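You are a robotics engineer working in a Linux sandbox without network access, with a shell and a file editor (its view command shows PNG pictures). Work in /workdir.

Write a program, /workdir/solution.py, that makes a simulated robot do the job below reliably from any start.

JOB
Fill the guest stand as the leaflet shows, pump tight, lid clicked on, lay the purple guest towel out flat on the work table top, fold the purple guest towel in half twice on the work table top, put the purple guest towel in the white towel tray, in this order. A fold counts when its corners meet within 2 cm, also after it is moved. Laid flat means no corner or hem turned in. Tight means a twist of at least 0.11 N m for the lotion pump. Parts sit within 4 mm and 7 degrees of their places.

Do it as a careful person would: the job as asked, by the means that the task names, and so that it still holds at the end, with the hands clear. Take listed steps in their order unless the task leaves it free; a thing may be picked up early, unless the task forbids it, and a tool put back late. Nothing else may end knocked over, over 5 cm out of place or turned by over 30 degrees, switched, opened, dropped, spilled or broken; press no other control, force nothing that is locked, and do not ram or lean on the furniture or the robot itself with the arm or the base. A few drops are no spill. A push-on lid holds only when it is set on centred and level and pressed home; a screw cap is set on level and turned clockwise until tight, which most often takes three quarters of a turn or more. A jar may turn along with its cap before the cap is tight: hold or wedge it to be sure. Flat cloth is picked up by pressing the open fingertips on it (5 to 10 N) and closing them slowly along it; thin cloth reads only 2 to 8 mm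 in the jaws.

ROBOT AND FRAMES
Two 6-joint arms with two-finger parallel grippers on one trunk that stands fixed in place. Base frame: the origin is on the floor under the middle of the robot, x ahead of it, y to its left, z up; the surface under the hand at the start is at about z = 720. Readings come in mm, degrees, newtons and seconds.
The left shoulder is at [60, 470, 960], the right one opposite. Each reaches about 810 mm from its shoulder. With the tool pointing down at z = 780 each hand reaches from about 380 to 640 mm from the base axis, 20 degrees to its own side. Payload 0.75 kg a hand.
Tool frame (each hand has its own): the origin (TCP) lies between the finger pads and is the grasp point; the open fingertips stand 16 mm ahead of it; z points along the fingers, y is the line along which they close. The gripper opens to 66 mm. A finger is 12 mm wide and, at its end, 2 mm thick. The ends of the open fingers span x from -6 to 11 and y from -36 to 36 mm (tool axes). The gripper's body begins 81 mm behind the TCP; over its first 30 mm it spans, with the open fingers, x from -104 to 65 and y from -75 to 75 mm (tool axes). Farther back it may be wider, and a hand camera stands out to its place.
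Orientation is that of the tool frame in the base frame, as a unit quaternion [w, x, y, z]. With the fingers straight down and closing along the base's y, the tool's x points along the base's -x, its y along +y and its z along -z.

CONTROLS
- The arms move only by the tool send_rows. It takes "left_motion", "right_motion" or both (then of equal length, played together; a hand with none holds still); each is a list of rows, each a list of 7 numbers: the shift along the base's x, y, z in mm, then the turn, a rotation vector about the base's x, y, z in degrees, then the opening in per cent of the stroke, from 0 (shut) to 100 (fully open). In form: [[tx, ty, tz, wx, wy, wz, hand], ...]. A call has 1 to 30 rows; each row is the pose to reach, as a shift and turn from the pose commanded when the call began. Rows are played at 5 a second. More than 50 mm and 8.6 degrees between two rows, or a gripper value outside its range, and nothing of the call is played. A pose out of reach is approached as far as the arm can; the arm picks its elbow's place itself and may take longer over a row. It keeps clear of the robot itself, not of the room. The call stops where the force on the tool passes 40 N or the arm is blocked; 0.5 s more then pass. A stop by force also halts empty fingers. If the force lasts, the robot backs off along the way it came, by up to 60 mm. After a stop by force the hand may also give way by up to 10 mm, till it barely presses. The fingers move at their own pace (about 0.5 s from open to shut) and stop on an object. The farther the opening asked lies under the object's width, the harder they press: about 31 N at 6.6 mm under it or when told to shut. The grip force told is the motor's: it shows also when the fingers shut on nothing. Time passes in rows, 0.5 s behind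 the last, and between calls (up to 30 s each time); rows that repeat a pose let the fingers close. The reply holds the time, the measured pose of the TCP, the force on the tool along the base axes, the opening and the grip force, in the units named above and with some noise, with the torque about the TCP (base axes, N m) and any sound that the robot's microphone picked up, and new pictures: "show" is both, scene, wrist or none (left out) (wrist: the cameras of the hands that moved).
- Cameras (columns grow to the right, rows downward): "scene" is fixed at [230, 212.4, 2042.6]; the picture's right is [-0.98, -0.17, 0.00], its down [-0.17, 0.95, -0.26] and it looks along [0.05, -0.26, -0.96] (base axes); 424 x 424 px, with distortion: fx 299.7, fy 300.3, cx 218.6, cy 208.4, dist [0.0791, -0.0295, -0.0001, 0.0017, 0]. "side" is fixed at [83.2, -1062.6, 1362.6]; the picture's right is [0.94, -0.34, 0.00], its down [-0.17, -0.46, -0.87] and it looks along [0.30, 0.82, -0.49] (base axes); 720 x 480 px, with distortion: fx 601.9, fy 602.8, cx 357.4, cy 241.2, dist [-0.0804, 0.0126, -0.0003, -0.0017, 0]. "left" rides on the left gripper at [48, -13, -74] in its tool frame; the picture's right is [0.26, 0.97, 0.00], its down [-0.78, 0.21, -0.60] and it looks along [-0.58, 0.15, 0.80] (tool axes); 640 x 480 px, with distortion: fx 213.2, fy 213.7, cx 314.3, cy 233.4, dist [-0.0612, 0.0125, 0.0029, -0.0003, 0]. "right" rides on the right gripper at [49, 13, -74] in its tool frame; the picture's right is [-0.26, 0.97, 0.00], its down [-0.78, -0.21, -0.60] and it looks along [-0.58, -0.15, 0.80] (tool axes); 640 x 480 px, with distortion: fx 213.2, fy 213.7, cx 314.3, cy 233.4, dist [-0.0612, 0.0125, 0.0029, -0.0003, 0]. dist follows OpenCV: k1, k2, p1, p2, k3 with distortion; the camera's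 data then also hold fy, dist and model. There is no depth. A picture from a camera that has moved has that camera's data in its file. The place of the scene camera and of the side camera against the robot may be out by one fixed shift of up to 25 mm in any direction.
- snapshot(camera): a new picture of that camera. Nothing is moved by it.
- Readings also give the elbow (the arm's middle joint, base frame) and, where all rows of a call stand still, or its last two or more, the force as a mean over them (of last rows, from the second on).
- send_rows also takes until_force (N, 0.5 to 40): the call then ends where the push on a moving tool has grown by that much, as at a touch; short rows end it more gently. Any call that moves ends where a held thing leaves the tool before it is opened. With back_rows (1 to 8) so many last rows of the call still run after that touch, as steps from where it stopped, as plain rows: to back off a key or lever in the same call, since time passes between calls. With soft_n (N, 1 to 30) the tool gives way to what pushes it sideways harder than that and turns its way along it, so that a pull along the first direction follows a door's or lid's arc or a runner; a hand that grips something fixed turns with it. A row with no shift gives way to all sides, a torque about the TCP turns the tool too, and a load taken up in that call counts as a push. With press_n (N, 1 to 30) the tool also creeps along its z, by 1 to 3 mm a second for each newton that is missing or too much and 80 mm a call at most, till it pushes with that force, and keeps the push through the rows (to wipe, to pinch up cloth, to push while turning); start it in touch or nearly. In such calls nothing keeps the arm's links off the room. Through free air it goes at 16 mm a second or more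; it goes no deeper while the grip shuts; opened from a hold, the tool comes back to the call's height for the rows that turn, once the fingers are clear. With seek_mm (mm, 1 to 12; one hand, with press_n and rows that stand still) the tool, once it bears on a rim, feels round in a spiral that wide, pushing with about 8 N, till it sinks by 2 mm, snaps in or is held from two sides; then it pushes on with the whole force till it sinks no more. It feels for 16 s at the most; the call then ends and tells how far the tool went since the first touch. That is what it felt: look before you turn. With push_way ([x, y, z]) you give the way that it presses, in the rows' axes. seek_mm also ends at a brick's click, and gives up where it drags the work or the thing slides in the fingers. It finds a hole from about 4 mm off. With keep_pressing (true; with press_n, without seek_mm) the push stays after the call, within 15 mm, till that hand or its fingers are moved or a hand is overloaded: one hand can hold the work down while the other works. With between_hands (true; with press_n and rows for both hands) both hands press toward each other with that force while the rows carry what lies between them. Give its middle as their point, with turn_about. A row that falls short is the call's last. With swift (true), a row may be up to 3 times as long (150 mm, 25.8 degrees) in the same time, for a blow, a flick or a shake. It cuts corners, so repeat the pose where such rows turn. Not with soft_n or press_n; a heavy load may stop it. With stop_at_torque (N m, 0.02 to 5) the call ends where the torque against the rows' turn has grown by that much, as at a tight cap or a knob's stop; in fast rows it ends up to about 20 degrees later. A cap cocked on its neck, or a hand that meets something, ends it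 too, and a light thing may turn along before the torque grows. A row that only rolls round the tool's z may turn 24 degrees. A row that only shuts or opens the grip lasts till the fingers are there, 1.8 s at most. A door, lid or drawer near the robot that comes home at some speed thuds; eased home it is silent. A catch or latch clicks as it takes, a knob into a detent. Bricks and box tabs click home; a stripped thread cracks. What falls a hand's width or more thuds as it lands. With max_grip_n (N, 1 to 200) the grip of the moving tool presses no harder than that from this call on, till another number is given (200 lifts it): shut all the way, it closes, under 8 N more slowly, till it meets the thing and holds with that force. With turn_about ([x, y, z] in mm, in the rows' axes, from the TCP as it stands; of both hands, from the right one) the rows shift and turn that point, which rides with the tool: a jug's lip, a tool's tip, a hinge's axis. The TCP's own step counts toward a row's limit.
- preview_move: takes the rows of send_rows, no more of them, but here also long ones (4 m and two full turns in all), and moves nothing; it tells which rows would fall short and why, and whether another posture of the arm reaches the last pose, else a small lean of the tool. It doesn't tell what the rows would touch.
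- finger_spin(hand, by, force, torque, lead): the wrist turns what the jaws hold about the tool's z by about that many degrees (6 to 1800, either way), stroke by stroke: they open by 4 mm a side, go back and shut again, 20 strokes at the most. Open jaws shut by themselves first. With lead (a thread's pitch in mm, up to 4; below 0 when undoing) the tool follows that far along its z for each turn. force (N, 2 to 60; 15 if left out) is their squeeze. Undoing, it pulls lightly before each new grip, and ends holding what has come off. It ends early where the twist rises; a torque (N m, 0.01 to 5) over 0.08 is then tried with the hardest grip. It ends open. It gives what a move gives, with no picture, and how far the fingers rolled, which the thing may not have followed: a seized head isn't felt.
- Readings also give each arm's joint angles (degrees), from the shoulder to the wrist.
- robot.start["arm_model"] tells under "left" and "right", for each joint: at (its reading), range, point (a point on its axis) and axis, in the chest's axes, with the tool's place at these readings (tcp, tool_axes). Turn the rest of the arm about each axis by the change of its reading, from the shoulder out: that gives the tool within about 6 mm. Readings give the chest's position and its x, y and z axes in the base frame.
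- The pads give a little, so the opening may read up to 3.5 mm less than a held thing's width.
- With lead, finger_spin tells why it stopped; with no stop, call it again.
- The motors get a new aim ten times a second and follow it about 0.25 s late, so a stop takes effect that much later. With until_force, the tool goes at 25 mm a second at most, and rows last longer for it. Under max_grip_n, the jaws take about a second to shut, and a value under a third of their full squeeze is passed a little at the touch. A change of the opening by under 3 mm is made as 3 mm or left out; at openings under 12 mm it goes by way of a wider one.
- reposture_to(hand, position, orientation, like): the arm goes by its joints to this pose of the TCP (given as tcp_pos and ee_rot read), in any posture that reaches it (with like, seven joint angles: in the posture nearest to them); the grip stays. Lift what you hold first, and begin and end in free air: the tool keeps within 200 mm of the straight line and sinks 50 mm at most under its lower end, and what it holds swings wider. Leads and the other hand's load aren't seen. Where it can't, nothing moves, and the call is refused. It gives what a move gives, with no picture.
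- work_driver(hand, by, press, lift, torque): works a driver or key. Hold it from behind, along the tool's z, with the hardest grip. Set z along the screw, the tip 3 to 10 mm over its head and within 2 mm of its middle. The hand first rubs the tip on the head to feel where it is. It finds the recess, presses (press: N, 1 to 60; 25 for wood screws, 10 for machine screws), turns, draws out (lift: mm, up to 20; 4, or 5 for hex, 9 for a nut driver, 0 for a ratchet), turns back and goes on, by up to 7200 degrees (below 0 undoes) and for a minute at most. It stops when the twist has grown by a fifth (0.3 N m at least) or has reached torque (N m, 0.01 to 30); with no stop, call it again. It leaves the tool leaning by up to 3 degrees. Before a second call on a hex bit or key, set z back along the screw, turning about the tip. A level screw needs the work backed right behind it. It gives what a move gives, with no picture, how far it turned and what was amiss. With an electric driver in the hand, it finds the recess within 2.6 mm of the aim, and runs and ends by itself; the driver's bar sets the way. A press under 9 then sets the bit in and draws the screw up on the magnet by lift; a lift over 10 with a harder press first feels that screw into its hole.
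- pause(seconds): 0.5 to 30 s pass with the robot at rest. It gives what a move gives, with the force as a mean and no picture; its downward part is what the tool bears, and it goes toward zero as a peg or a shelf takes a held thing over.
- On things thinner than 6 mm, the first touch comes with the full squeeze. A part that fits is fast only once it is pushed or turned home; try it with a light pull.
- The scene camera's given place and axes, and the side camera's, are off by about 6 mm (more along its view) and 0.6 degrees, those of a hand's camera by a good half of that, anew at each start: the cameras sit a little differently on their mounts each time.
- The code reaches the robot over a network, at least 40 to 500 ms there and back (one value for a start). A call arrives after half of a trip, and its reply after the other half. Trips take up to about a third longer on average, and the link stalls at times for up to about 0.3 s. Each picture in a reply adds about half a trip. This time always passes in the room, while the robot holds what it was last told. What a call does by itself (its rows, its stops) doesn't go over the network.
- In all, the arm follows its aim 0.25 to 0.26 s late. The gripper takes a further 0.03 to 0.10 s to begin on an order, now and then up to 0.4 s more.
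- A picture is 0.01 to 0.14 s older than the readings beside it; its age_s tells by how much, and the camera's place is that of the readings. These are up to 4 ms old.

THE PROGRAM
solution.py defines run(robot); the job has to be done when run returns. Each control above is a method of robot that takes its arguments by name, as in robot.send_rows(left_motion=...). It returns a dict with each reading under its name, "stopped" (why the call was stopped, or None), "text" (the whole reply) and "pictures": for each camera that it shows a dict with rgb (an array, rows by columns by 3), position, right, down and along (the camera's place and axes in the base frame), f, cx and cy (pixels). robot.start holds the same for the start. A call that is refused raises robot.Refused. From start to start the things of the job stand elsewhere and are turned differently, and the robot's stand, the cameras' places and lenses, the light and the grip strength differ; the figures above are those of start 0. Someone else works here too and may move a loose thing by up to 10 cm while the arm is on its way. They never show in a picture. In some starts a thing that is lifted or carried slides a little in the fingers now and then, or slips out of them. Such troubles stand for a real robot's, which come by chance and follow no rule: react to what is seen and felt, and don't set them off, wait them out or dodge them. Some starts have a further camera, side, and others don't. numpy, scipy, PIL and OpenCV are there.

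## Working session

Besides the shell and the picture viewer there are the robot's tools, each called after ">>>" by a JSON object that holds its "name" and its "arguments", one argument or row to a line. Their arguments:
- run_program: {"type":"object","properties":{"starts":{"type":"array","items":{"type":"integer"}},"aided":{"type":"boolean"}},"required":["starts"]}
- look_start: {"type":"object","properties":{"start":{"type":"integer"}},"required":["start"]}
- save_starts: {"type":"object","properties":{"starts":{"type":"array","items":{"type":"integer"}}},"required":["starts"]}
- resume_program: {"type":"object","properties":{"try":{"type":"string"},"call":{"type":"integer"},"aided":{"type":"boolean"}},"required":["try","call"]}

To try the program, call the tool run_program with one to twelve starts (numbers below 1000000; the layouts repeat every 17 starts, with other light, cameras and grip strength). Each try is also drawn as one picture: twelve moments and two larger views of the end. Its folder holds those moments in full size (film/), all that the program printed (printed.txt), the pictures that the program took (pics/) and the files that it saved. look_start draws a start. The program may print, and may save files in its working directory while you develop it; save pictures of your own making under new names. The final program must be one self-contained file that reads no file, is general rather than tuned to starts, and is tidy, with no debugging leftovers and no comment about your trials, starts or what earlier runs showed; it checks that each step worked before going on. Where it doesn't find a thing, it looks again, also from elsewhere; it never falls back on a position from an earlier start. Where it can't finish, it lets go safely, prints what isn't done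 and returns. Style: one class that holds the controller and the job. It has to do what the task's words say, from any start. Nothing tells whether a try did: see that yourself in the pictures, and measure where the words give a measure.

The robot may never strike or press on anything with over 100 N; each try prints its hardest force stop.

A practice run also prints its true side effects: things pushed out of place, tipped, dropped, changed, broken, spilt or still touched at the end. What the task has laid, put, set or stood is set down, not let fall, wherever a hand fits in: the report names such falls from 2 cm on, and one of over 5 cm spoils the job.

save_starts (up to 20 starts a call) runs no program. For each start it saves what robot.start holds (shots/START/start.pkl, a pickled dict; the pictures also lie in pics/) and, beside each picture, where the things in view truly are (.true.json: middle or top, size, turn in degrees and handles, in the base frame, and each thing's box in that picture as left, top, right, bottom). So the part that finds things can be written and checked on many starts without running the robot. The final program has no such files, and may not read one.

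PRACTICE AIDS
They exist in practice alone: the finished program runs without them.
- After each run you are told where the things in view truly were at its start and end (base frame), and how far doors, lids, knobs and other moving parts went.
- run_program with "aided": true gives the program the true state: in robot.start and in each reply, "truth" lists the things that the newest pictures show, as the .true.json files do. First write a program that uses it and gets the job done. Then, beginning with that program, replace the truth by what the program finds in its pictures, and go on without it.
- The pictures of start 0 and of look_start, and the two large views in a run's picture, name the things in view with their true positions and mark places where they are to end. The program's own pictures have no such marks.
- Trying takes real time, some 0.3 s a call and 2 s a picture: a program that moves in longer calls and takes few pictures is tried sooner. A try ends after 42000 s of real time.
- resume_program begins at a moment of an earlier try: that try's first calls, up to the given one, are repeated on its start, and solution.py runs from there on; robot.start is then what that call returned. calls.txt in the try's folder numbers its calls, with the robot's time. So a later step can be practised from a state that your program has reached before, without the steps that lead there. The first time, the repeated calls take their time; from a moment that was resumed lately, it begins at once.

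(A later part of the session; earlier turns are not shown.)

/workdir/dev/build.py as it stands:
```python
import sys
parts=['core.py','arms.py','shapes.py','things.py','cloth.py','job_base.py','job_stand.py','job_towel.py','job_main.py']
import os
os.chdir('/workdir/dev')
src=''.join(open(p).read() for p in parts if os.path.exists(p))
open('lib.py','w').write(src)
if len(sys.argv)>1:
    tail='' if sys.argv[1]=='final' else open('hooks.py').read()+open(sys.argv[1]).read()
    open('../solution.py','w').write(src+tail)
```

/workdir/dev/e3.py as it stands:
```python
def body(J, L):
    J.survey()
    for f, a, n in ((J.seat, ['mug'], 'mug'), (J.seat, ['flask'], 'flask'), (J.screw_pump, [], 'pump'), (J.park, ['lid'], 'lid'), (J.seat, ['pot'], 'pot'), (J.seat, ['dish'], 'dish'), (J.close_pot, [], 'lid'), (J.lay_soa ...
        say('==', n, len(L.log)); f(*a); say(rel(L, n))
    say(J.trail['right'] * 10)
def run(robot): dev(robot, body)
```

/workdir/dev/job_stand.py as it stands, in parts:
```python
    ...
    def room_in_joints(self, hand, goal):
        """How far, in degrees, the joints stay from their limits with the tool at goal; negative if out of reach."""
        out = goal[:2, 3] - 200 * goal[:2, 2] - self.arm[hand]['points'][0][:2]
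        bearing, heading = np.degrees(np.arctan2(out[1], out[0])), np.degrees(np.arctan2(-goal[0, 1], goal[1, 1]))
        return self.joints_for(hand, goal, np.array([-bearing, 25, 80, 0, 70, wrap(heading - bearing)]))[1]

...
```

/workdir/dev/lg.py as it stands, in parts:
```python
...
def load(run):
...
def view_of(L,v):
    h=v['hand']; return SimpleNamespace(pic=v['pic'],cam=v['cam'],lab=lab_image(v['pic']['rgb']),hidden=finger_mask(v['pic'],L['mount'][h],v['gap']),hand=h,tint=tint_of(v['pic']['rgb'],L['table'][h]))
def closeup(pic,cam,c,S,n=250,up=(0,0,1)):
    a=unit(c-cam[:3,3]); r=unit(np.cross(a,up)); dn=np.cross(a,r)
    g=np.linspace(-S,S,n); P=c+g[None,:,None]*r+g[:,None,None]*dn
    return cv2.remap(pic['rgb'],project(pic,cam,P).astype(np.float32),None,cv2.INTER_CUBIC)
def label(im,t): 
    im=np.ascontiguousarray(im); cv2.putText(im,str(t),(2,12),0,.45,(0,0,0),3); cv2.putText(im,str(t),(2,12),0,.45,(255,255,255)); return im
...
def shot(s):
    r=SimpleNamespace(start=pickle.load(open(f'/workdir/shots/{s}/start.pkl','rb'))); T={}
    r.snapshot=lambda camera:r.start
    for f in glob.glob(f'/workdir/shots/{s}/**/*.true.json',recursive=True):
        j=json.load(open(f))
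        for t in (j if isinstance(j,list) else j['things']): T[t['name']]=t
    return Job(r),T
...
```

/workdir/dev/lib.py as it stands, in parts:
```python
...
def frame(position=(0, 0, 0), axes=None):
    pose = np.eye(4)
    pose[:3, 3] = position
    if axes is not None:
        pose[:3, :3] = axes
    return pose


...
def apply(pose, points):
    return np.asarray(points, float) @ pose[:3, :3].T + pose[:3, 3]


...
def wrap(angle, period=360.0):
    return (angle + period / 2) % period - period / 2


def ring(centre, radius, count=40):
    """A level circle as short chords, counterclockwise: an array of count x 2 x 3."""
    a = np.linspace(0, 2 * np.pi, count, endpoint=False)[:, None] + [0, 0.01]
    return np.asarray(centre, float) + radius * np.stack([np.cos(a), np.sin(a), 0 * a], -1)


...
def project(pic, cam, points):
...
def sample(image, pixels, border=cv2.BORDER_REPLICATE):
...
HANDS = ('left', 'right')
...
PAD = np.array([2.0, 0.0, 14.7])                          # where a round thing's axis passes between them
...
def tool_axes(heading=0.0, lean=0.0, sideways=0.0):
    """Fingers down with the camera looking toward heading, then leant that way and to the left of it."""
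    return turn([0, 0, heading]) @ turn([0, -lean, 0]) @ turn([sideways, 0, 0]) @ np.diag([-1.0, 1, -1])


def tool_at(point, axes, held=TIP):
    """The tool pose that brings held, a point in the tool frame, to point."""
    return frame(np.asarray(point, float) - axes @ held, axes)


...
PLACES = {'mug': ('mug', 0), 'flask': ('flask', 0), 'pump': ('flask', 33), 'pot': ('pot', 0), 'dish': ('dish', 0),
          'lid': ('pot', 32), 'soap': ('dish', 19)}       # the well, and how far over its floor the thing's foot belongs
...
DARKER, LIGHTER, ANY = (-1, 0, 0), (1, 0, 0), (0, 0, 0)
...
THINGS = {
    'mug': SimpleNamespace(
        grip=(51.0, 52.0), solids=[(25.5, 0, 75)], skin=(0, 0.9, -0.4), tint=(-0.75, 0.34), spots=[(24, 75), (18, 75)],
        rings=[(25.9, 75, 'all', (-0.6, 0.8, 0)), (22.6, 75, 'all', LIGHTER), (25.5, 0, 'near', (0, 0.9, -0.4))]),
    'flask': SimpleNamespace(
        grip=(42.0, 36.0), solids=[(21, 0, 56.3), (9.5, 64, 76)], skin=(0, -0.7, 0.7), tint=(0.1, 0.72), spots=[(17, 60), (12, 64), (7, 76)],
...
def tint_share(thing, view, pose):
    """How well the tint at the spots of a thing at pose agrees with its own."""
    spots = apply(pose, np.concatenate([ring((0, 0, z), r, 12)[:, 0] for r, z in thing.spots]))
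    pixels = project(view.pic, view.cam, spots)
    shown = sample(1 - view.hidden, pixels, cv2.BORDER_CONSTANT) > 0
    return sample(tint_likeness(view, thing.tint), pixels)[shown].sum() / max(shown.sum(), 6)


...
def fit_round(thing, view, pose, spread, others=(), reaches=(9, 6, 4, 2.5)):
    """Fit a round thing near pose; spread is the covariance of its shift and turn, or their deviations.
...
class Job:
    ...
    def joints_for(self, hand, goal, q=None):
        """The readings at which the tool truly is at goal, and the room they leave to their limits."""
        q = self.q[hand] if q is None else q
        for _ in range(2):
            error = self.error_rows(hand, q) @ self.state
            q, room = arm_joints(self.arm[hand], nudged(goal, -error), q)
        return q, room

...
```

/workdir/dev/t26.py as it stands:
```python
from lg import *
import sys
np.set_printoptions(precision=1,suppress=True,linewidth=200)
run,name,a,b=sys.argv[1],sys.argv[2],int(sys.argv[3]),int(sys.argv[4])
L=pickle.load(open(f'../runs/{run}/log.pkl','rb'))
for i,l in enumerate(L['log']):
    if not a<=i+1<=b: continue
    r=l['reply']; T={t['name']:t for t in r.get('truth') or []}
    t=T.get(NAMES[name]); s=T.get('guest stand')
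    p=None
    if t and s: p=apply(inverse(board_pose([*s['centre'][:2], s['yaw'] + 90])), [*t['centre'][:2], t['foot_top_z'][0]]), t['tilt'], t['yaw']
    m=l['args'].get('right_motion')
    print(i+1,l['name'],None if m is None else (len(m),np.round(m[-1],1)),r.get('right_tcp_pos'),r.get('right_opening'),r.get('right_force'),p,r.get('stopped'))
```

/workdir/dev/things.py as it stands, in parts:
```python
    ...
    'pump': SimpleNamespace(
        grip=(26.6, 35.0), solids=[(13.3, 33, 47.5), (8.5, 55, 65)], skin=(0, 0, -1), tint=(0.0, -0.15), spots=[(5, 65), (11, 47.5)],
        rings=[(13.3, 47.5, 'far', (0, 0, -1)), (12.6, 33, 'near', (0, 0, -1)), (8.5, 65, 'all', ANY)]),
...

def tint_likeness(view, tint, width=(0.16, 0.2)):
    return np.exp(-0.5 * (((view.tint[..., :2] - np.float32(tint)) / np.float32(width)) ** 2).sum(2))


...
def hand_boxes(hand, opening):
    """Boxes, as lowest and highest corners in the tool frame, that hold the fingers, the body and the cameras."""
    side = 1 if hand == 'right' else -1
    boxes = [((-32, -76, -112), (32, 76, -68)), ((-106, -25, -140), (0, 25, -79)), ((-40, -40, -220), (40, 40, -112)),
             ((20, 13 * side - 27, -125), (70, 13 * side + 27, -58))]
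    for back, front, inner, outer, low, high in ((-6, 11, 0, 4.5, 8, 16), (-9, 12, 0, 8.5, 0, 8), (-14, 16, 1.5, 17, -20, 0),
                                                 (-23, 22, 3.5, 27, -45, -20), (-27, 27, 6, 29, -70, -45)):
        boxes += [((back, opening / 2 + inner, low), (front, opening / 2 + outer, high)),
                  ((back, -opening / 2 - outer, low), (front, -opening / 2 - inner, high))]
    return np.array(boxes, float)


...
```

>>> {"name": "run_program", "arguments": {
  "starts": [0,3],
  "aided": true
}}

```text
start 0: the program ran to its end; ended at 99 s after 53 calls; force stops 0; side effects: none; picture: runs/012_start0/film.png
truly, at the start (base frame, mm): guest stand middle [510.0, -390.0, 745.0], turned -90.0 degrees; round soap dish middle [369.0, -325.0, 739.0], turned -94.0 degrees; round rose soap middle [304.0, -321.0, 736.0], turned -94.0 degrees; tooth mug middle [365.0, -398.0, 763.0], turned -94.0 degrees; guest toothbrush middle [263.0, -408.0, 736.0], turned -4.0 degrees; lotion flask middle [301.0, -378.0, 763.0], turned -94.0 degrees; cotton wool pot middle [302.0, -439.0, 745.0], turned -94.0 degrees; lotion pump middle [351.0, -479.0, 759.0], turned -94.0 degrees; wooden pot lid middle [478.0, -442.0, 756.0], turned -90.0 degrees; purple guest towel middle [426.0, -70.0, 739.0], its own corners [[344.0, 19.0, 724.0], [419.0, -93.0, 723.0], [344.0, -180.0, 723.0], [556.0, -42.0, 723.0]], 30% lying open; work table top top [600.0, -38.0, 720.0], turned -90.0 degrees; guest towel tray top [456.0, 278.0, 725.0], turned -85.0 degrees; toiletries tray middle [317.0, -397.0, 745.0], turned -94.0 degrees; white towel tray middle [456.0, 278.0, 735.0], turned -85.0 degrees
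truly, at the end (base frame, mm): guest stand middle [510.0, -390.0, 745.0], turned -90.0 degrees; round soap dish middle [369.0, -325.0, 739.0], turned -94.0 degrees; round rose soap middle [304.0, -321.0, 736.0], turned -94.0 degrees; tooth mug middle [539.0, -392.0, 768.0], turned -94.0 degrees; guest toothbrush middle [263.0, -408.0, 736.0], turned -4.0 degrees; lotion flask middle [540.0, -321.0, 768.0], turned 25.0 degrees; cotton wool pot middle [302.0, -439.0, 745.0], turned -94.0 degrees; lotion pump middle [351.0, -479.0, 759.0], turned -94.0 degrees; wooden pot lid middle [478.0, -442.0, 756.0], turned -90.0 degrees; purple guest towel middle [426.0, -70.0, 739.0], its own corners [[344.0, 19.0, 724.0], [419.0, -93.0, 723.0], [344.0, -180.0, 723.0], [556.0, -42.0, 723.0]], 30% lying open; work table top top [600.0, -38.0, 720.0], turned -90.0 degrees; guest towel tray top [456.0, 278.0, 725.0], turned -85.0 degrees; toiletries tray middle [317.0, -397.0, 745.0], turned -94.0 degrees; damp guest towel middle [452.0, -822.0, 775.0], its own corners [[543.0, -791.0, 763.0], [444.0, -736.0, 763.0], [294.0, -914.0, 763.0], [549.0, -928.0, 764.0]], 49% lying open; white towel tray middle [456.0, 278.0, 735.0], turned -85.0 degrees; muddy handkerchief middle [97.0, -782.0, 761.0], its own corners [[217.0, -702.0, 761.0], [24.0, -662.0, 761.0], [-17.0, -857.0, 761.0], [176.0, -897.0, 761.0]], 100% lying open
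CRASH Trouble('the pump could not be picked up')

start 3: the program ran to its end; ended at 76 s after 34 calls; force stops 0; side effects: guest pump is still touched; picture: runs/012_start3/film.png
truly, at the start (base frame, mm): guest stand middle [510.0, -340.0, 745.0], turned -90.0 degrees; round soap dish middle [367.0, -277.0, 739.0], turned -89.0 degrees; round rose soap middle [302.0, -278.0, 736.0], turned -89.0 degrees; tooth mug middle [369.0, -350.0, 763.0], turned -89.0 degrees; guest toothbrush middle [268.0, -369.0, 736.0], turned 1.0 degrees; lotion flask middle [304.0, -335.0, 763.0], turned -89.0 degrees; cotton wool pot middle [310.0, -396.0, 745.0], turned -89.0 degrees; lotion pump middle [362.0, -432.0, 759.0], turned -89.0 degrees; wooden pot lid middle [478.0, -392.0, 756.0], turned -90.0 degrees; purple guest towel middle [426.0, -20.0, 739.0], its own corners [[344.0, 69.0, 724.0], [419.0, -43.0, 723.0], [344.0, -130.0, 723.0], [556.0, 8.0, 723.0]], 30% lying open; work table top top [600.0, 12.0, 720.0], turned -90.0 degrees; guest towel tray top [449.0, 334.0, 725.0], turned -99.0 degrees; toiletries tray middle [321.0, -353.0, 745.0], turned -89.0 degrees; white towel tray middle [449.0, 334.0, 735.0], turned -99.0 degrees
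truly, at the end (base frame, mm): guest stand middle [510.0, -340.0, 745.0], turned -90.0 degrees; round soap dish middle [367.0, -277.0, 739.0], turned -89.0 degrees; round rose soap middle [302.0, -278.0, 736.0], turned -89.0 degrees; tooth mug middle [539.0, -342.0, 768.0], turned -89.0 degrees; guest toothbrush middle [268.0, -370.0, 736.0], turned 1.0 degrees; lotion flask middle [541.0, -270.0, 768.0], turned 15.0 degrees; cotton wool pot middle [310.0, -396.0, 745.0], turned -89.0 degrees; lotion pump middle [363.0, -433.0, 815.0], turned -89.0 degrees; wooden pot lid middle [478.0, -392.0, 756.0], turned -90.0 degrees; purple guest towel middle [426.0, -20.0, 739.0], its own corners [[344.0, 69.0, 724.0], [419.0, -43.0, 723.0], [344.0, -130.0, 723.0], [556.0, 8.0, 723.0]], 30% lying open; work table top top [600.0, 12.0, 720.0], turned -90.0 degrees; guest towel tray top [449.0, 334.0, 725.0], turned -99.0 degrees; toiletries tray middle [321.0, -353.0, 745.0], turned -89.0 degrees; damp guest towel middle [452.0, -772.0, 775.0], its own corners [[543.0, -741.0, 763.0], [444.0, -686.0, 763.0], [294.0, -864.0, 763.0], [549.0, -878.0, 764.0]], 49% lying open; muddy handkerchief middle [97.0, -732.0, 761.0], its own corners [[217.0, -652.0, 761.0], [24.0, -612.0, 761.0], [-17.0, -807.0, 761.0], [176.0, -847.0, 761.0]], 100% lying open; white towel tray middle [449.0, 334.0, 735.0], turned -99.0 degrees
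CRASH Trouble('there is no room for the hand')
```

```bash
cd /workdir && for s in 0 3; do grep -v '    load 1 ' runs/012_start$s/log.txt | cut -c1-330; done
```

```text
== mug 3
  aligned 5 [1.7 0.4 0.8]
  lowered -0.493172320281019 [0.6 0.3 5.5] [1.7, 1.3, -1.9]
  seated 4.150021718743801 [1.4 0.5 1.2] [-5.8, -0.5, 4.9]
check (array([ 532.4, -399.9,  731. ]), np.float64(0.6850393700787402)) [ 532.  -400.4  730. ]
TRUE mug [29. -2. 10.] tilt 0 yaw -94.0
== flask 20
  aligned 5 [ 1.  -0.4 -0.7]
  lowered -0.6034031550587997 [-0.8 -0.9  5.4] [-0.1, 0.3, -2.7]
  seated 3.272764573453969 [ 0.  -0.5  0.3] [4.8, 1.5, 1.8]
check (array([ 537.2, -327.4,  730.1]), np.float64(0.5619834710743802)) [ 537.3 -326.8  730. ]
TRUE flask [30. 69. 10.] tilt 0 yaw 25.0
== pump 37
nozzle 174.0
Traceback (most recent call last):
  File "solution.py", line 1175, in dev
    try: body(J, L)
         ~~~~^^^^^^
  File "solution.py", line 1190, in body
    say('==', n, len(L.log)); f(*a); say(rel(L, n))
                              ~^^^^
  File "solution.py", line 1127, in screw_pump
    self.pick('pump', self.place_of('pump'), [wrap(nozzle, 180)])
    ~~~~~~~~~^^^^^^^^^^^^^^^^^^^^^^^^^^^^^^^^^^^^^^^^^^^^^^^^^^^^
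  File "solution.py", line 977, in pick
    raise Trouble(f'the {name} could not be picked up')
<run_path>.Trouble: the pump could not be picked up

== mug 2
  aligned 3 [ 0.4 -0.1  0.2]
  lowered 0.8421027000506456 [0.7 1.  6.8] [8.1, 2.0, -1.4]
  seated 4.25689225765791 [1.  0.5 1.3] [-3.2, 0.1, 4.1]
check (array([ 538.2, -345.4,  731.4]), np.float64(0.8976377952755905)) [ 538.1 -346.3  730. ]
TRUE mug [29. -2. 10.] tilt 0 yaw -89.0
== flask 15
  aligned 2 [0.4 0.  1.3]
  lowered -1.7358846518482096 [ 0.3 -0.4  4.3] [2.1, 1.1, -2.3]
  seated 4.194783290970804 [0.6 0.1 1.2] [-9.0, -3.7, 3.5]
check (array([ 540.4, -273.2,  730.3]), np.float64(0.6363636363636364)) [ 540.3 -272.8  730. ]
TRUE flask [31. 70. 10.] tilt 0 yaw 15.0
== pump 28
nozzle -177.0
Traceback (most recent call last):
  File "solution.py", line 1175, in dev
    try: body(J, L)
         ~~~~^^^^^^
  File "solution.py", line 1190, in body
    say('==', n, len(L.log)); f(*a); say(rel(L, n))
                              ~^^^^
  File "solution.py", line 1129, in screw_pump
    heading = self.carry(self.place_of('pump'), 60, ['flask'], [150, 135, 120, 90, 60, 30, 0][:1])
  File "solution.py", line 1034, in carry
    best = self.roomiest(poses, min(STROKE, self.gap('right') + 14), skip, rise + 25)
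  File "solution.py", line 943, in roomiest
    raise Trouble('there is no room for the hand')
<run_path>.Trouble: there is no room for the hand
```

```bash
cd /workdir/dev && cat > t30.py <<'E'
from lg import *
ims=[]
for run,calls in (('012_start0',(38,39,42)),('012_start3',(29,30,31))):
    L=load(run); print([v['call'] for v in L['views']])
    for c in calls:
        v=[v for v in L['views'] if v['call']>=c][0]; w=view_of(L,v)
        b,p=v['stands']['pump']; p=apply(v['boards'][b],p)
        pose,_,share=fit_round(THINGS['pump'],w,frame(p),[4,4,.6,.2,.2,.1])
        print(c,share,tint_share(THINGS['pump'],w,pose),pose[:3,3]-p)
        ims.append(label(closeup(v['pic'],v['cam'],p+[0,0,45],40,400),(v['call'],round(share,2))))
    last=[l for l in L['log'] if 'right' in l['reply']['pictures']][-1]
Image.fromarray(np.vstack([np.hstack(ims[:3]),np.hstack(ims[3:])])).save('../v/a.png')
E
python3 t30.py
```

```text
[0, 1, 2, 3, 4, 5, 9, 10, 11, 12, 13, 14, 20, 21, 22, 26, 27, 28, 29, 30, 31, 37, 38, 39, 41, 42, 44, 45, 47, 48, 50, 51, 53]
38 0.8363636363636363 0.6148944695790609 [ 0.29 -0.14 -0.14]
39 0.8043478260869565 0.17730742692947388 [-0.21  0.06 -0.25]
42 0.717391304347826 0.19060514370600382 [-0.54  0.54 -0.07]
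[0, 1, 2, 3, 4, 7, 8, 9, 10, 15, 16, 17, 21, 22, 23, 28, 29, 30, 31]
29 0.9090909090909091 0.5462094942728678 [ 0.41 -0.04 -0.11]
30 0.8478260869565217 0.499841570854187 [ 0.35  0.09 -0.11]
31 0.8043478260869565 0.5742497444152832 [ 0.05 -0.   -0.14]
```

View /workdir/v/a.png

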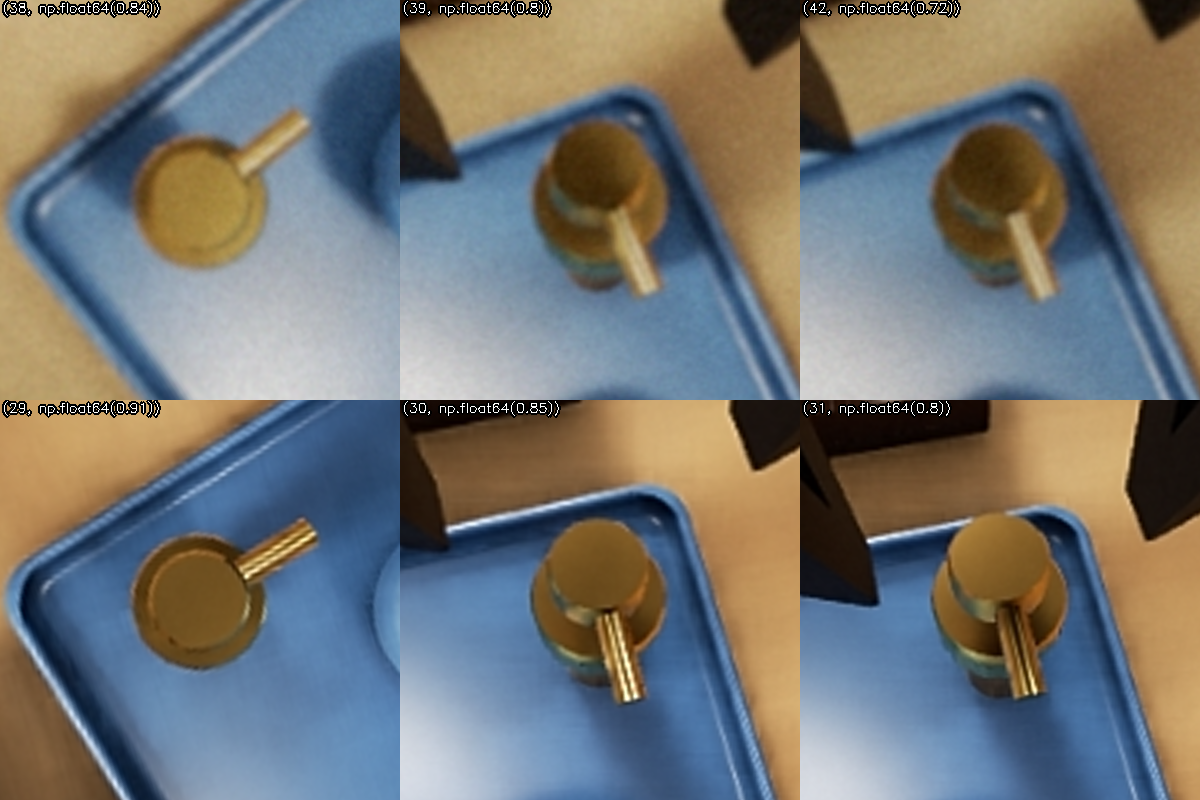

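```bash
cd /workdir/dev && python3 - <<'E'
s=open('job_stand.py').read()
s=s.replace("""        return self.joints_for(hand, goal, np.array([-bearing, 25, 80, 0, 70, wrap(heading - bearing)]))[1]""",
"""        side = 1 if hand == 'right' else -1
        return self.joints_for(hand, goal, np.array([side * bearing, 25, 80, 0, 70, side * wrap(bearing - heading)]))[1]""")
s=s.replace("[150, 135, 120, 90, 60, 30, 0][:1]","[150]")
open('job_stand.py','w').write(s)
s=open('things.py').read()
s=s.replace("tint=(0.0, -0.15), spots","tint=(0.05, -0.4), spots")
s=s.replace("def tint_likeness(view, tint, width=(0.16, 0.2)):\n","def tint_likeness(view, tint):\n    width = 0.16, 0.2 if tint[1] > 0 else 0.35\n")
open('things.py','w').write(s)
E
python3 build.py e3.py; python3 t30.py; python3 - <<'E'
from lg import *
J,T=shot(0)
for h in HANDS:
  print(J.arm[h]['range'].tolist(), J.arm[h]['at'])
  print([round(J.room_in_joints(h,tool_at([480,-300 if h=='right' else 300,800],tool_axes(a)))) for a in range(-180,181,30)])
E
```

```text
[0, 1, 2, 3, 4, 5, 9, 10, 11, 12, 13, 14, 20, 21, 22, 26, 27, 28, 29, 30, 31, 37, 38, 39, 41, 42, 44, 45, 47, 48, 50, 51, 53]
38 0.8363636363636363 0.9069817066192627 [ 0.29 -0.14 -0.14]
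39 0.8043478260869565 0.5980074405670166 [-0.21  0.06 -0.25]
42 0.717391304347826 0.6357455253601074 [-0.54  0.54 -0.07]
[0, 1, 2, 3, 4, 7, 8, 9, 10, 15, 16, 17, 21, 22, 23, 28, 29, 30, 31]
29 0.9090909090909091 0.9118782679239908 [ 0.41 -0.04 -0.11]
30 0.8478260869565217 0.931023120880127 [ 0.35  0.09 -0.11]
31 0.8043478260869565 0.9185736179351807 [ 0.05 -0.   -0.14]
[[-175.0, 175.0], [-104.0, 70.0], [2.0, 178.0], [-175.0, 175.0], [-105.0, 126.0], [-175.0, 175.0]] [66.62 49.85 35.14  0.16 96.09 66.29]
[17, 39, 39, 38, 38, 38, 38, 38, 39, 39, 33, 3, 17]
[[-175.0, 175.0], [-104.0, 70.0], [2.0, 178.0], [-175.0, 175.0], [-105.0, 126.0], [-175.0, 175.0]] [ 18.14  -8.44 102.21   0.18  87.04  18.11]
[17, 3, 33, 39, 39, 38, 38, 38, 38, 39, 39, 39, 17]
```

>>> {"name": "run_program", "arguments": {
  "starts": [0,3],
  "aided": true
}}

```text
start 0: the program ran to its end; ended at 270 s after 135 calls; force stops 0; side effects: none; picture: runs/013_start0/film.png
truly, at the start (base frame, mm): guest stand middle [510.0, -390.0, 745.0], turned -90.0 degrees; round soap dish middle [369.0, -325.0, 739.0], turned -94.0 degrees; round rose soap middle [304.0, -321.0, 736.0], turned -94.0 degrees; tooth mug middle [365.0, -398.0, 763.0], turned -94.0 degrees; guest toothbrush middle [263.0, -408.0, 736.0], turned -4.0 degrees; lotion flask middle [301.0, -378.0, 763.0], turned -94.0 degrees; cotton wool pot middle [302.0, -439.0, 745.0], turned -94.0 degrees; lotion pump middle [351.0, -479.0, 759.0], turned -94.0 degrees; wooden pot lid middle [478.0, -442.0, 756.0], turned -90.0 degrees; purple guest towel middle [426.0, -70.0, 739.0], its own corners [[344.0, 19.0, 724.0], [419.0, -93.0, 723.0], [344.0, -180.0, 723.0], [556.0, -42.0, 723.0]], 30% lying open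; work table top top [600.0, -38.0, 720.0], turned -90.0 degrees; guest towel tray top [456.0, 278.0, 725.0], turned -85.0 degrees; toiletries tray middle [317.0, -397.0, 745.0], turned -94.0 degrees; white towel tray middle [456.0, 278.0, 735.0], turned -85.0 degrees
truly, at the end (base frame, mm): guest stand middle [511.0, -390.0, 745.0], turned -90.0 degrees; round soap dish middle [477.0, -347.0, 744.0], turned -110.0 degrees; round rose soap middle [305.0, -321.0, 736.0], turned -94.0 degrees; tooth mug middle [540.0, -392.0, 768.0], turned -95.0 degrees; guest toothbrush middle [263.0, -408.0, 736.0], turned -4.0 degrees; lotion flask middle [541.0, -320.0, 768.0], turned 19.0 degrees; cotton wool pot middle [479.0, -441.0, 750.0], turned -50.0 degrees; lotion pump middle [541.0, -325.0, 801.0], turned -6.0 degrees; wooden pot lid middle [479.0, -441.0, 774.0], turned -89.0 degrees; purple guest towel middle [426.0, -70.0, 739.0], its own corners [[344.0, 19.0, 724.0], [419.0, -93.0, 723.0], [344.0, -180.0, 723.0], [556.0, -42.0, 723.0]], 30% lying open; work table top top [600.0, -38.0, 720.0], turned -90.0 degrees; guest towel tray top [456.0, 278.0, 725.0], turned -85.0 degrees; toiletries tray middle [317.0, -397.0, 745.0], turned -94.0 degrees; white towel tray middle [456.0, 278.0, 735.0], turned -85.0 degrees
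CRASH Trouble('the soap could not be picked up')

start 3: the program ran to its end; ended at 206 s after 100 calls; force stops 0; side effects: none; picture: runs/013_start3/film.png
truly, at the start (base frame, mm): guest stand middle [510.0, -340.0, 745.0], turned -90.0 degrees; round soap dish middle [367.0, -277.0, 739.0], turned -89.0 degrees; round rose soap middle [302.0, -278.0, 736.0], turned -89.0 degrees; tooth mug middle [369.0, -350.0, 763.0], turned -89.0 degrees; guest toothbrush middle [268.0, -369.0, 736.0], turned 1.0 degrees; lotion flask middle [304.0, -335.0, 763.0], turned -89.0 degrees; cotton wool pot middle [310.0, -396.0, 745.0], turned -89.0 degrees; lotion pump middle [362.0, -432.0, 759.0], turned -89.0 degrees; wooden pot lid middle [478.0, -392.0, 756.0], turned -90.0 degrees; purple guest towel middle [426.0, -20.0, 739.0], its own corners [[344.0, 69.0, 724.0], [419.0, -43.0, 723.0], [344.0, -130.0, 723.0], [556.0, 8.0, 723.0]], 30% lying open; work table top top [600.0, 12.0, 720.0], turned -90.0 degrees; guest towel tray top [449.0, 334.0, 725.0], turned -99.0 degrees; toiletries tray middle [321.0, -353.0, 745.0], turned -89.0 degrees; white towel tray middle [449.0, 334.0, 735.0], turned -99.0 degrees
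truly, at the end (base frame, mm): guest stand middle [511.0, -340.0, 745.0], turned -90.0 degrees; round soap dish middle [394.0, -284.0, 744.0], turned -94.0 degrees; round rose soap middle [302.0, -278.0, 736.0], turned -89.0 degrees; tooth mug middle [540.0, -341.0, 768.0], turned -89.0 degrees; guest toothbrush middle [268.0, -369.0, 736.0], turned 1.0 degrees; lotion flask middle [542.0, -269.0, 768.0], turned 8.0 degrees; cotton wool pot middle [479.0, -392.0, 750.0], turned -45.0 degrees; lotion pump middle [539.0, -265.0, 800.0], turned -145.0 degrees; wooden pot lid middle [370.0, -355.0, 737.0], turned -106.0 degrees; purple guest towel middle [426.0, -20.0, 739.0], its own corners [[344.0, 69.0, 724.0], [419.0, -43.0, 723.0], [344.0, -130.0, 723.0], [556.0, 8.0, 723.0]], 30% lying open; work table top top [600.0, 12.0, 720.0], turned -90.0 degrees; guest towel tray top [449.0, 334.0, 725.0], turned -99.0 degrees; toiletries tray middle [321.0, -353.0, 745.0], turned -89.0 degrees; guest stand leaflet middle [865.0, -203.0, 853.0], turned -96.0 degrees; white towel tray middle [449.0, 334.0, 735.0], turned -99.0 degrees
CRASH Trouble('the right arm was stopped: stopped in row 8 (right hand): the held thing left the tool; the commanded pose is now the measured one')
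```

```bash
cd /workdir && for s in 0 3; do sed -n '/== pump/,$p' runs/013_start$s/log.txt | cut -c1-420; done
```

```text
== pump 29
nozzle 174.0
    load 1 0.8 [ 2.9 -0.2 51. ] [-2.3  0.1]
    load 1 0.78 [ 2.6 -0.3 51.1] [-0.2 -0.4]
    load 1 0.81 [ 2.5 -0.4 51.2] [ 0.2 -0.2]
  aligned 2 [-0.1  0.2  0.1]
  pump 30 11.651862114796927 [ 7.8 -2.4 41.7] [4.2, 0.6, 9.2] TRUE pump [43. 65. 82.] tilt 10 yaw 63.0
  pump 14 11.096081574792947 [ 9.5 -6.  25.1] [-2.1, -1.7, 4.9] TRUE pump [43. 63. 66.] tilt 32 yaw 74.0
  pump 0 8.327254459913092 [ 8.7 -3.3  8.3] [2.8, -0.2, 4.7] TRUE pump [43. 65. 64.] tilt 23 yaw 75.0
  turn 106 [ 9.7 -4.9  1.3] [-12.7, -4.7, 21.3] [-36.  14.  21.] [] TRUE pump [41. 60. 61.] tilt 17 yaw 32.0 TRUE flask [32. 71.  9.] tilt 4 yaw 22.0
  turn 61 [-0.8 -3.6 -2.8] [-11.1, -5.2, 19.8] [-33.  -9.  25.] [] TRUE pump [30. 61. 61.] tilt 14 yaw -11.0 TRUE flask [31. 71. 10.] tilt 1 yaw 17.0
  turn 60 [-0.9 -3.6 -2.2] [-0.8, 0.3, 3.1] [-13. -14.  -1.] ['stopped in row 3 (right hand): the torque grew by the amount asked; the commanded pose is now the measured one'] TRUE pump [30. 61. 62.] tilt 14 yaw -12.0 TRUE flask [31. 71. 10.] tilt 1 yaw 17.0
TRUE pump [30. 65. 49.] tilt 0 yaw -6.0
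== lid 54
    load 5 0.58 [ 0.8 -0.6 28.4] [0.2 0.7]
  aligned 0 [-0.1 -0.3  1.3]
  parked 2.248318827512776
TRUE lid [-145.  -15.    5.] tilt 0 yaw -90.0
== pot 65
    load 1 0.84 [ 2.3 -0.1 34. ] [0.6 0. ]
    load 1 0.91 [ 2.1 -0.2 34.1] [ 0.  -0.8]
    load 1 0.91 [ 2.  -0.2 34.2] [-0.1  0.3]
  aligned 2 [0.1 0.4 1.4]
  lowered -1.2756061983759537 [ 1.6 -0.   4.7] [1.9, 0.3, -1.4]
  seated 2.9081089259128703 [ 1.5  0.3 -0.1] [-7.5, -0.7, 8.6]
check (array([ 472.1, -446.3,  730.2]), np.float64(0.8125)) [ 471.  -446.1  730. ]
TRUE pot [-31. -52.  10.] tilt 0 yaw -49.0
== dish 78
    load 1 0.85 [ 0.7 -0.1 28.9] [-0.6 -0.9]
    load 1 0.82 [ 0.5 -0.2 29.2] [-0.5 -0.6]
    load 1 0.87 [ 0.3 -0.3 29.4] [-0.  -0.2]
    load 1 0.84 [ 0.4 -0.3 29.3] [ 0.4 -0.2]
    load 1 0.8 [ 0.5 -0.2 29.2] [0.2 0.1]
  aligned 4 [0.4 0.4 0.3]
  lowered -1.7609738071474794 [-0.9  0.7  4.2] [-2.2, 0.4, -2.2]
  seated 3.68392114283256 [1.5 1.  0.7] [-2.8, -0.7, 7.1]
check (array([ 473. , -351.8,  730.1]), np.float64(0.9099099099099099)) [ 472.7 -352.   730. ]
TRUE dish [-33.  43.  10.] tilt 0 yaw -110.0
== lid 93
    load 1 0.89 [ 2.5  0.2 26.5] [ 0.2 -0. ]
    load 1 0.97 [ 2.6  0.2 26.3] [-0.  0.]
    load 1 0.97 [ 2.6  0.2 26.2] [-0.  0.]
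    load 1 1.0 [ 2.7  0.2 26.3] [-0.2  0.1]
    load 1 0.97 [ 2.6  0.2 26.3] [-0.1  0.1]
  aligned 4 [ 0.1 -0.   0.2]
  lid 2.0792926654482926 [1.2 0.9 3.1] [-0.7, 0.4, 1.7]
  press 8 [2.2 1.2 1.1] ['heard: snap'] TRUE lid [-30. -51.  41.] tilt 1 yaw -90.0
  press 18 [2.5 1.2 1. ] [] TRUE lid [-30. -51.  41.] tilt 1 yaw -90.0
  press 28 [2.8 1.2 0.5] [] TRUE lid [-30. -51.  41.] tilt 1 yaw -90.0
TRUE lid [-32. -51.  42.] tilt 0 yaw -89.0
== soap 118
Traceback (most recent call last):
  File "solution.py", line 1177, in dev
    try: body(J, L)
         ~~~~^^^^^^
  File "solution.py", line 1192, in body
    say('==', n, len(L.log)); f(*a); say(rel(L, n))
                              ~^^^^
  File "solution.py", line 1097, in lay_soap
    self.pick('soap', self.place_of('soap'))
    ~~~~~~~~~^^^^^^^^^^^^^^^^^^^^^^^^^^^^^^^
  File "solution.py", line 979, in pick
    raise Trouble(f'the {name} could not be picked up')
<run_path>.Trouble: the soap could not be picked up

== pump 29
nozzle -177.0
    load 1 0.77 [ 3.5 -0.1 50.7] [-2.2 -0.2]
    load 1 0.81 [ 3.4 -0.3 50.9] [-0.5  0.5]
    load 1 0.77 [ 3.3 -0.4 51. ] [ 0.1 -0.2]
    load 1 0.8 [ 3.2 -0.6 51. ] [ 0.2 -0.4]
    load 1 0.84 [ 3.  -0.7 51.1] [ 0.1 -0.4]
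  aligned 4 [ 0.4 -0.   1.1]
  pump 30 -2.3056794012148885 [-0.5 -0.6 27.7] [-5.3, -3.2, -2.0] TRUE pump [34. 66. 70.] tilt 1 yaw 58.0
  pump 14 -2.3254286261797006 [ 0.1  0.5 11.7] [-0.1, 0.2, -2.0] TRUE pump [35. 67. 53.] tilt 1 yaw 58.0
  pump 0 6.903627698058926 [2.2 0.7 6.9] [0.2, -0.7, 9.0] TRUE pump [36. 67. 49.] tilt 2 yaw 58.0
  turn 105 [ 3.7  0.5 -2.6] [-0.6, -0.8, 13.1] [-4. 34.  1.] [] TRUE pump [34. 66. 49.] tilt 2 yaw 8.0 TRUE flask [32. 71. 10.] tilt 2 yaw 12.0
  turn 60 [ 2.1  0.6 -3.2] [-19.6, -8.7, 23.6] [-3.  0.  6.] [] TRUE pump [29. 67. 48.] tilt 1 yaw -38.0 TRUE flask [32. 71. 10.] tilt 1 yaw 10.0
  turn 16 [ 1.1  0.4 -3.5] [-6.4, -2.3, 16.7] [-63.  12.  23.] [] TRUE pump [26. 71. 48.] tilt 0 yaw -85.0 TRUE flask [32. 71. 10.] tilt 0 yaw 8.0
  turn -29 [ 2.   1.  -3.3] [-8.2, -4.1, 22.4] [-45.  34.  23.] [] TRUE pump [28. 75. 47.] tilt 0 yaw -131.0 TRUE flask [32. 71. 10.] tilt 0 yaw 7.0
  turn -43 [ 0.9  0.7 -3.6] [2.0, 0.2, 4.7] [ 9.  2. -9.] ['stopped in row 5 (right hand): the torque grew by the amount asked; the commanded pose is now the measured one'] TRUE pump [29. 76. 47.] tilt 0 yaw -146.0 TRUE flask [32. 71. 10.] tilt 0 yaw 7.0
TRUE pump [29. 75. 47.] tilt 0 yaw -145.0
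== lid 61
    load 1 0.85 [ 1.  -0.2 27. ] [-0.3 -0.1]
    load 1 0.75 [ 0.9 -0.2 27.1] [ 0.  -0.2]
  aligned 1 [-0.   0.1 -0.4]
  parked 3.1524960787694454
TRUE lid [-140.  -15.    5.] tilt 0 yaw -106.0
== pot 72
    load 1 0.77 [ 1.5 -0.1 34.8] [0.5 0.8]
    load 1 0.8 [ 1.5 -0.1 34.9] [0.4 0.8]
    load 1 0.75 [ 1.4 -0.1 34.9] [ 0.1 -0.5]
    load 1 0.86 [ 1.3 -0.2 34.9] [-0.1  0. ]
    load 1 0.73 [ 1.4 -0.1 34.9] [ 0.  -0.4]
    load 1 0.8 [ 1.4 -0.2 34.9] [ 0.  -0.3]
  aligned 5 [1.3 0.9 1.3]
  lowered 6.1503379689490885 [ 0.4  0.5 12.2] [-4.9, -1.2, 13.6]
    load 1 0.82 [ 0.7 -0.4 34.4] [-0.1 -2.4]
    load 1 0.88 [ 0.7 -0.6 34.4] [-0.2 -0.6]
    load 1 0.87 [ 0.6 -0.6 34.4] [ 0.  -0.2]
    load 1 0.85 [ 0.7 -0.6 34.4] [0.  0.1]
  aligned 3 [0.1 0.3 0.4]
  lowered -0.9386438235434298 [-0.3  0.1  5.1] [1.9, 0.8, -3.6]
  seated 2.9908916169222266 [ 0.3  0.  -0. ] [-1.7, 0.4, 8.0]
check (array([ 477.7, -394.7,  730.5]), np.float64(0.8839285714285714)) [ 477.9 -395.1  730. ]
TRUE pot [-32. -52.  10.] tilt 0 yaw -45.0
== dish 93
Traceback (most recent call last):
  File "solution.py", line 1177, in dev
    try: body(J, L)
         ~~~~^^^^^^
  File "solution.py", line 1192, in body
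    say('==', n, len(L.log)); f(*a); say(rel(L, n))
                              ~^^^^
  File "solution.py", line 1080, in seat
    heading = self.carry(self.place_of(name), WELL_DEPTH + 12)
  File "solution.py", line 1037, in carry
    self.travel('right', lifted(best, rise), speed=100, show=True)
    ~~~~~~~~~~~^^^^^^^^^^^^^^^^^^^^^^^^^^^^^^^^^^^^^^^^^^^^^^^^^^^
  File "solution.py", line 924, in travel
    raise Trouble(f'the {hand} arm was stopped: {stopped}')
<run_path>.Trouble: the right arm was stopped: stopped in row 8 (right hand): the held thing left the tool; the commanded pose is now the measured one
```

```bash
cd /workdir/dev && cat > t31.py <<'E'
from lg import *
np.set_printoptions(precision=2,suppress=True,linewidth=200)
ims=[]
for run in ('013_start0','013_start3'):
    L=load(run); V=[v for v in L['views'] if v['load']=='pump']
    v=V[-1]; p=(v['pose']@v['in_hand'])[:3,3]
    ims.append(label(closeup(v['pic'],v['cam'],p+[0,0,15],40,400),(run,v['call'])))
    print(v['truth']['lotion pump'])
    if run.endswith('0'):
        S=[v for v in L['views'] if v['call']>118]
        for v in S[:2]:
            w=view_of(L,v); b,q=v['stands'].get('soap',(None,None))
            if b is None: continue
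            q=apply(v['boards'][b],q); pose,_,share=fit_round(THINGS['soap'],w,frame(q),[4,4,.6,.2,.2,.1])
            print(v['call'],'soap',share,tint_share(THINGS['soap'],w,pose),pose[:3,3]-q)
            ims.append(label(closeup(v['pic'],v['cam'],q+[0,0,10],45,400),v['call']))
        print([(i+1,l['reply'].get('right_opening'),l['reply'].get('stopped')) for i,l in enumerate(L['log']) if i>=117][:8])
    print([(i+1,l['reply']['right_wrist_torque'][2]) for i,l in enumerate(L['log']) if 'right_wrist_torque' in l['reply']][:62])
Image.fromarray(np.hstack(ims)).save('../v/a.png')
E
python3 t31.py; python3 t26.py 013_start3 dish 94 100
```

```text
{'name': 'lotion pump', 'centre': [547.0, -323.0, 843.0], 'size': [27.0, 38.0, 65.0], 'yaw': 62.0, 'tilt': 1, 'foot_top_z': [810.0, 876.0]}
119 soap 0.7692307692307693 0.23918300867080688 [-0.24  0.07 -0.34]
[(118, 26.2, None), (119, 58.9, None), (120, 58.9, None), (121, 64.9, None), (122, 58.9, None), (123, 58.9, None), (124, 64.9, None), (125, 58.9, None)]
[(1, 0.03), (2, 0.01), (3, -0.03), (4, 0.01), (5, 0.04), (6, -0.01), (7, -0.02), (8, -0.01), (9, 0.01), (10, 0.04), (11, 0.03), (12, 0.03), (13, 0.0), (14, 0.04), (15, 0.0), (16, -0.03), (17, -0.05), (18, -0.06), (19, -0.02), (20, -0.06), (21, -0.03), (22, 0.01), (23, 0.01), (24, 0.03), (25, -0.02), (26, 0.02), (27, -0.01), (28, -0.04), (29, -0.03), (30, 0.0), (31, -0.04), (32, -0.02), (33, -0.07), (34, 0.04), (35, -0.01), (36, 0.03), (37, 0.07), (38, 0.03), (39, -0.05), (40, 0.01), (41, 0.07), (42, -0.04), (43, 0.02), (44, 0.07), (45, -0.01), (46, -0.06), (47, 0.21), (48, 0.17), (49, 0.25), (50, 0.17), (51, -0.01), (52, 0.03), (53, -0.03), (54, -0.05), (55, 0.05), (56, -0.03), (57, 0.07), (58, -0.02), (59, 0.05), (60, 0.06), (61, 0.01), (62, 0.03)]
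{'name': 'lotion pump', 'centre': [546.0, -273.0, 844.0], 'size': [27.0, 38.0, 65.0], 'yaw': 58.0, 'tilt': 1, 'foot_top_z': [811.0, 877.0]}
[(1, 0.0), (2, 0.03), (3, 0.05), (4, 0.04), (5, 0.03), (6, 0.07), (7, 0.02), (8, 0.0), (9, 0.03), (10, -0.04), (11, 0.02), (12, 0.04), (13, 0.02), (14, 0.02), (15, 0.02), (16, 0.02), (17, -0.07), (18, 0.01), (19, 0.0), (20, -0.05), (21, -0.03), (22, 0.02), (23, 0.01), (24, -0.05), (25, -0.01), (26, -0.06), (27, 0.04), (28, -0.02), (29, 0.01), (30, -0.01), (31, -0.05), (32, -0.05), (33, 0.04), (34, -0.07), (35, -0.05), (36, -0.06), (37, -0.05), (38, -0.07), (39, -0.05), (40, 0.01), (41, 0.02), (42, 0.01), (43, 0.01), (44, 0.02), (45, 0.0), (46, -0.03), (47, 0.03), (48, -0.02), (49, -0.05), (50, 0.01), (51, 0.03), (52, 0.06), (53, 0.04), (54, 0.23), (55, 0.19), (56, 0.23), (57, 0.21), (58, -0.09), (59, -0.09), (60, -0.01), (61, -0.01), (62, 0.06)]
94 send_rows (12, array([-111.2,  110.6,   -5.8,   -1.2,   -4.1,  -44.8,  100. ])) [372.7, -282.7, 798.1] 64.4 [4.0, 2.8, -1.1] (array([-144.,   63.,    5.]), 0, -89.0) None
95 send_rows (5, array([ -2.6,   2.6, -21.4,   0.3,   1.3,  -0.3, 100. ])) [368.4, -279.0, 777.4] 64.4 [0.4, -0.1, -0.7] (array([-144.,   63.,    5.]), 0, -89.0) None
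96 send_rows (2, array([  0.3,  -0.2,   0. ,   0. ,  -0.1,  -0.1, 100. ])) [369.2, -280.0, 777.4] 64.4 [0.5, 0.2, -1.2] (array([-144.,   63.,    5.]), 0, -89.0) None
97 send_rows (6, array([  0.7,   0. , -21.4,   0. ,  -0. ,  -0. , 100. ])) [369.1, -281.9, 755.1] 64.4 [-2.5, -1.8, -0.8] (array([-144.,   63.,    5.]), 0, -89.0) None
98 send_rows (6, array([ 0. ,  0. ,  0. ,  0. ,  0. ,  0. , 69.7])) [369.2, -282.0, 755.1] 57.1 [-0.7, -1.0, 1.8] (array([-144.,   62.,    5.]), 0, -89.0) None
99 send_rows (11, array([108.7, -20. ,  36. ,  -0.1,  -0.1, -15. ,  69.7])) [444.6, -296.0, 785.8] 47.3 [0.8, 0.7, -0.5] (array([-117.,   56.,    3.]), 14, -94.0) stopped in row 8 (right hand): the held thing left the tool; the commanded pose is now the measured one
100 send_rows (5, array([-1.3, -0.6, 40.3,  0. , -0. , -0. , 69.7])) [442.9, -296.7, 823.7] 47.3 [-1.9, -0.4, -1.9] (array([-117.,   56.,    3.]), 14, -94.0) None
```

View /workdir/v/a.png

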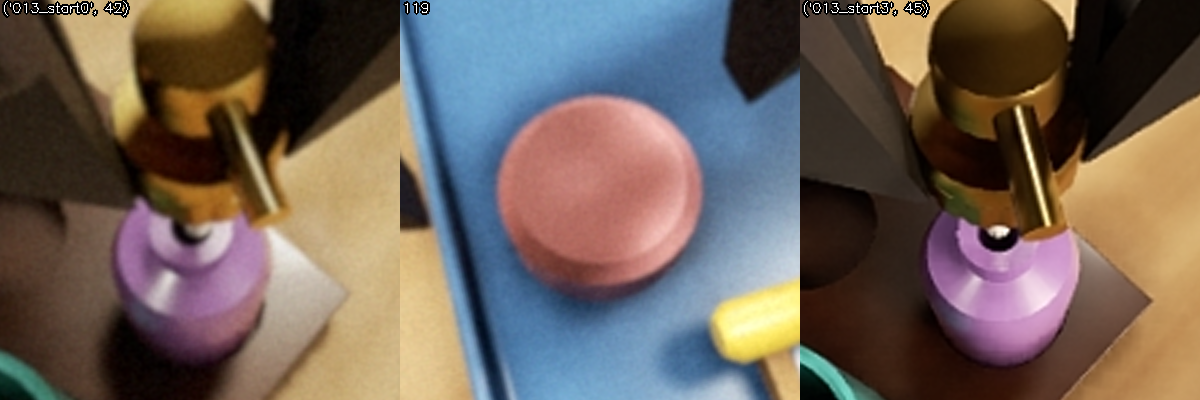

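```bash
cd /workdir/dev
cat > t32.py <<'E'
from lg import *
np.set_printoptions(precision=2,suppress=True,linewidth=200)
acc={}; ims=[]
for run in ('013_start0','013_start3','012_start0','012_start3'):
    L=load(run)
    for v in L['views']:
        w=view_of(L,v)
        for n,(b,p) in v['stands'].items():
            if n in THINGS and n!=v['load']:
                p=apply(v['boards'][b],p); th=THINGS[n]
                if np.linalg.norm(p-v['cam'][:3,3])>300: continue
                px=project(w.pic,w.cam,p+np.concatenate([ring((0,0,z),r,12)[:,0] for r,z in th.spots]))
                ok=sample(1-w.hidden,px,cv2.BORDER_CONSTANT)>0
                if ok.mean()>.95 and v['load'] is None: acc.setdefault(n,[]).append(np.median(sample(w.tint,px),axis=0))
        if v['load']=='pump' and run[:3]=='013':
            pose=v['pose']@v['in_hand']; pads=apply(v['pose'],PAD)
            for r in (2.8,3.2,3.6):
                T=SimpleNamespace(solids=[(r,0,12)],skin=DARKER,rings=[(r,0,'near',DARKER)]*2)
                x,y,z=pose[:3,3]
                p,_,s=fit_round(T,w,pose,[1.2,1.2,.2,.1,.1,.1],[(x,y,13.3,z+33,z+47.5)],(4,3,2))
                print(run,v['call'],r,round(s,2),p[:3,3]-pose[:3,3],end=' | ')
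            print()
for n,a in acc.items(): a=np.array(a); print(n,len(a),THINGS[n].tint,np.percentile(a,[5,50,95],axis=0).T.ravel())
E
python3 t32.py
```

```text
013_start0 40 2.8 0.5 [ 0.27 -0.34 -0.  ] | 013_start0 40 3.2 0.5 [ 0.11 -0.05 -0.  ] | 013_start0 40 3.6 0.5 [0.08 0.42 0.  ] | 
013_start0 41 2.8 0.83 [-1.05  0.31  0.01] | 013_start0 41 3.2 0.78 [-1.11  0.77  0.01] | 013_start0 41 3.6 0.56 [-1.11  1.14  0.02] | 
013_start0 42 2.8 0.94 [-1.06  0.15  0.01] | 013_start0 42 3.2 0.78 [-1.15  0.56  0.01] | 013_start0 42 3.6 0.56 [-1.08  0.97  0.02] | 
013_start3 41 2.8 0.83 [-0.06  0.35  0.  ] | 013_start3 41 3.2 0.71 [-0.5   0.46  0.01] | 013_start3 41 3.6 0.71 [-0.74  0.71  0.01] | 
013_start3 42 2.8 1.0 [-0.45  0.48  0.01] | 013_start3 42 3.2 1.0 [-0.74  0.78  0.01] | 013_start3 42 3.6 1.0 [-0.94  1.16  0.01] | 
013_start3 43 2.8 1.0 [-0.49  0.3   0.  ] | 013_start3 43 3.2 1.0 [-0.76  0.64  0.01] | 013_start3 43 3.6 0.94 [-1.04  0.92  0.01] | 
013_start3 44 2.8 1.0 [-0.47  0.15  0.  ] | 013_start3 44 3.2 0.83 [-0.78  0.44  0.01] | 013_start3 44 3.6 0.94 [-1.02  0.79  0.01] | 
013_start3 45 2.8 1.0 [-0.46 -0.02  0.  ] | 013_start3 45 3.2 1.0 [-0.74  0.31  0.01] | 013_start3 45 3.6 0.9 [-0.84  0.74  0.01] | 
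lid 23 (-0.06, 0.05) [-0.12 -0.03  0.04 -0.03  0.04  0.12 -0.12  0.11  0.46]
mug 27 (-0.75, 0.34) [-0.95 -0.75 -0.64  0.2   0.27  0.3  -1.34 -0.91 -0.36]
flask 20 (0.1, 0.72) [ 0.02  0.08  0.17  0.33  0.6   0.77 -0.56  0.04  0.39]
soap 23 (-0.03, 0.4) [-0.14 -0.    0.29  0.31  0.37  0.41 -0.36  0.22  0.65]
pot 31 (-0.28, 0.44) [-0.3  -0.18 -0.14  0.34  0.37  0.41 -0.34  0.1   0.49]
pump 44 (0.05, -0.4) [-0.07  0.08  0.2  -0.57 -0.35 -0.09 -1.07 -0.54  0.13]
dish 35 (-0.19, 0.35) [-0.24 -0.14 -0.11  0.28  0.32  0.36  0.09  0.29  0.71]
```

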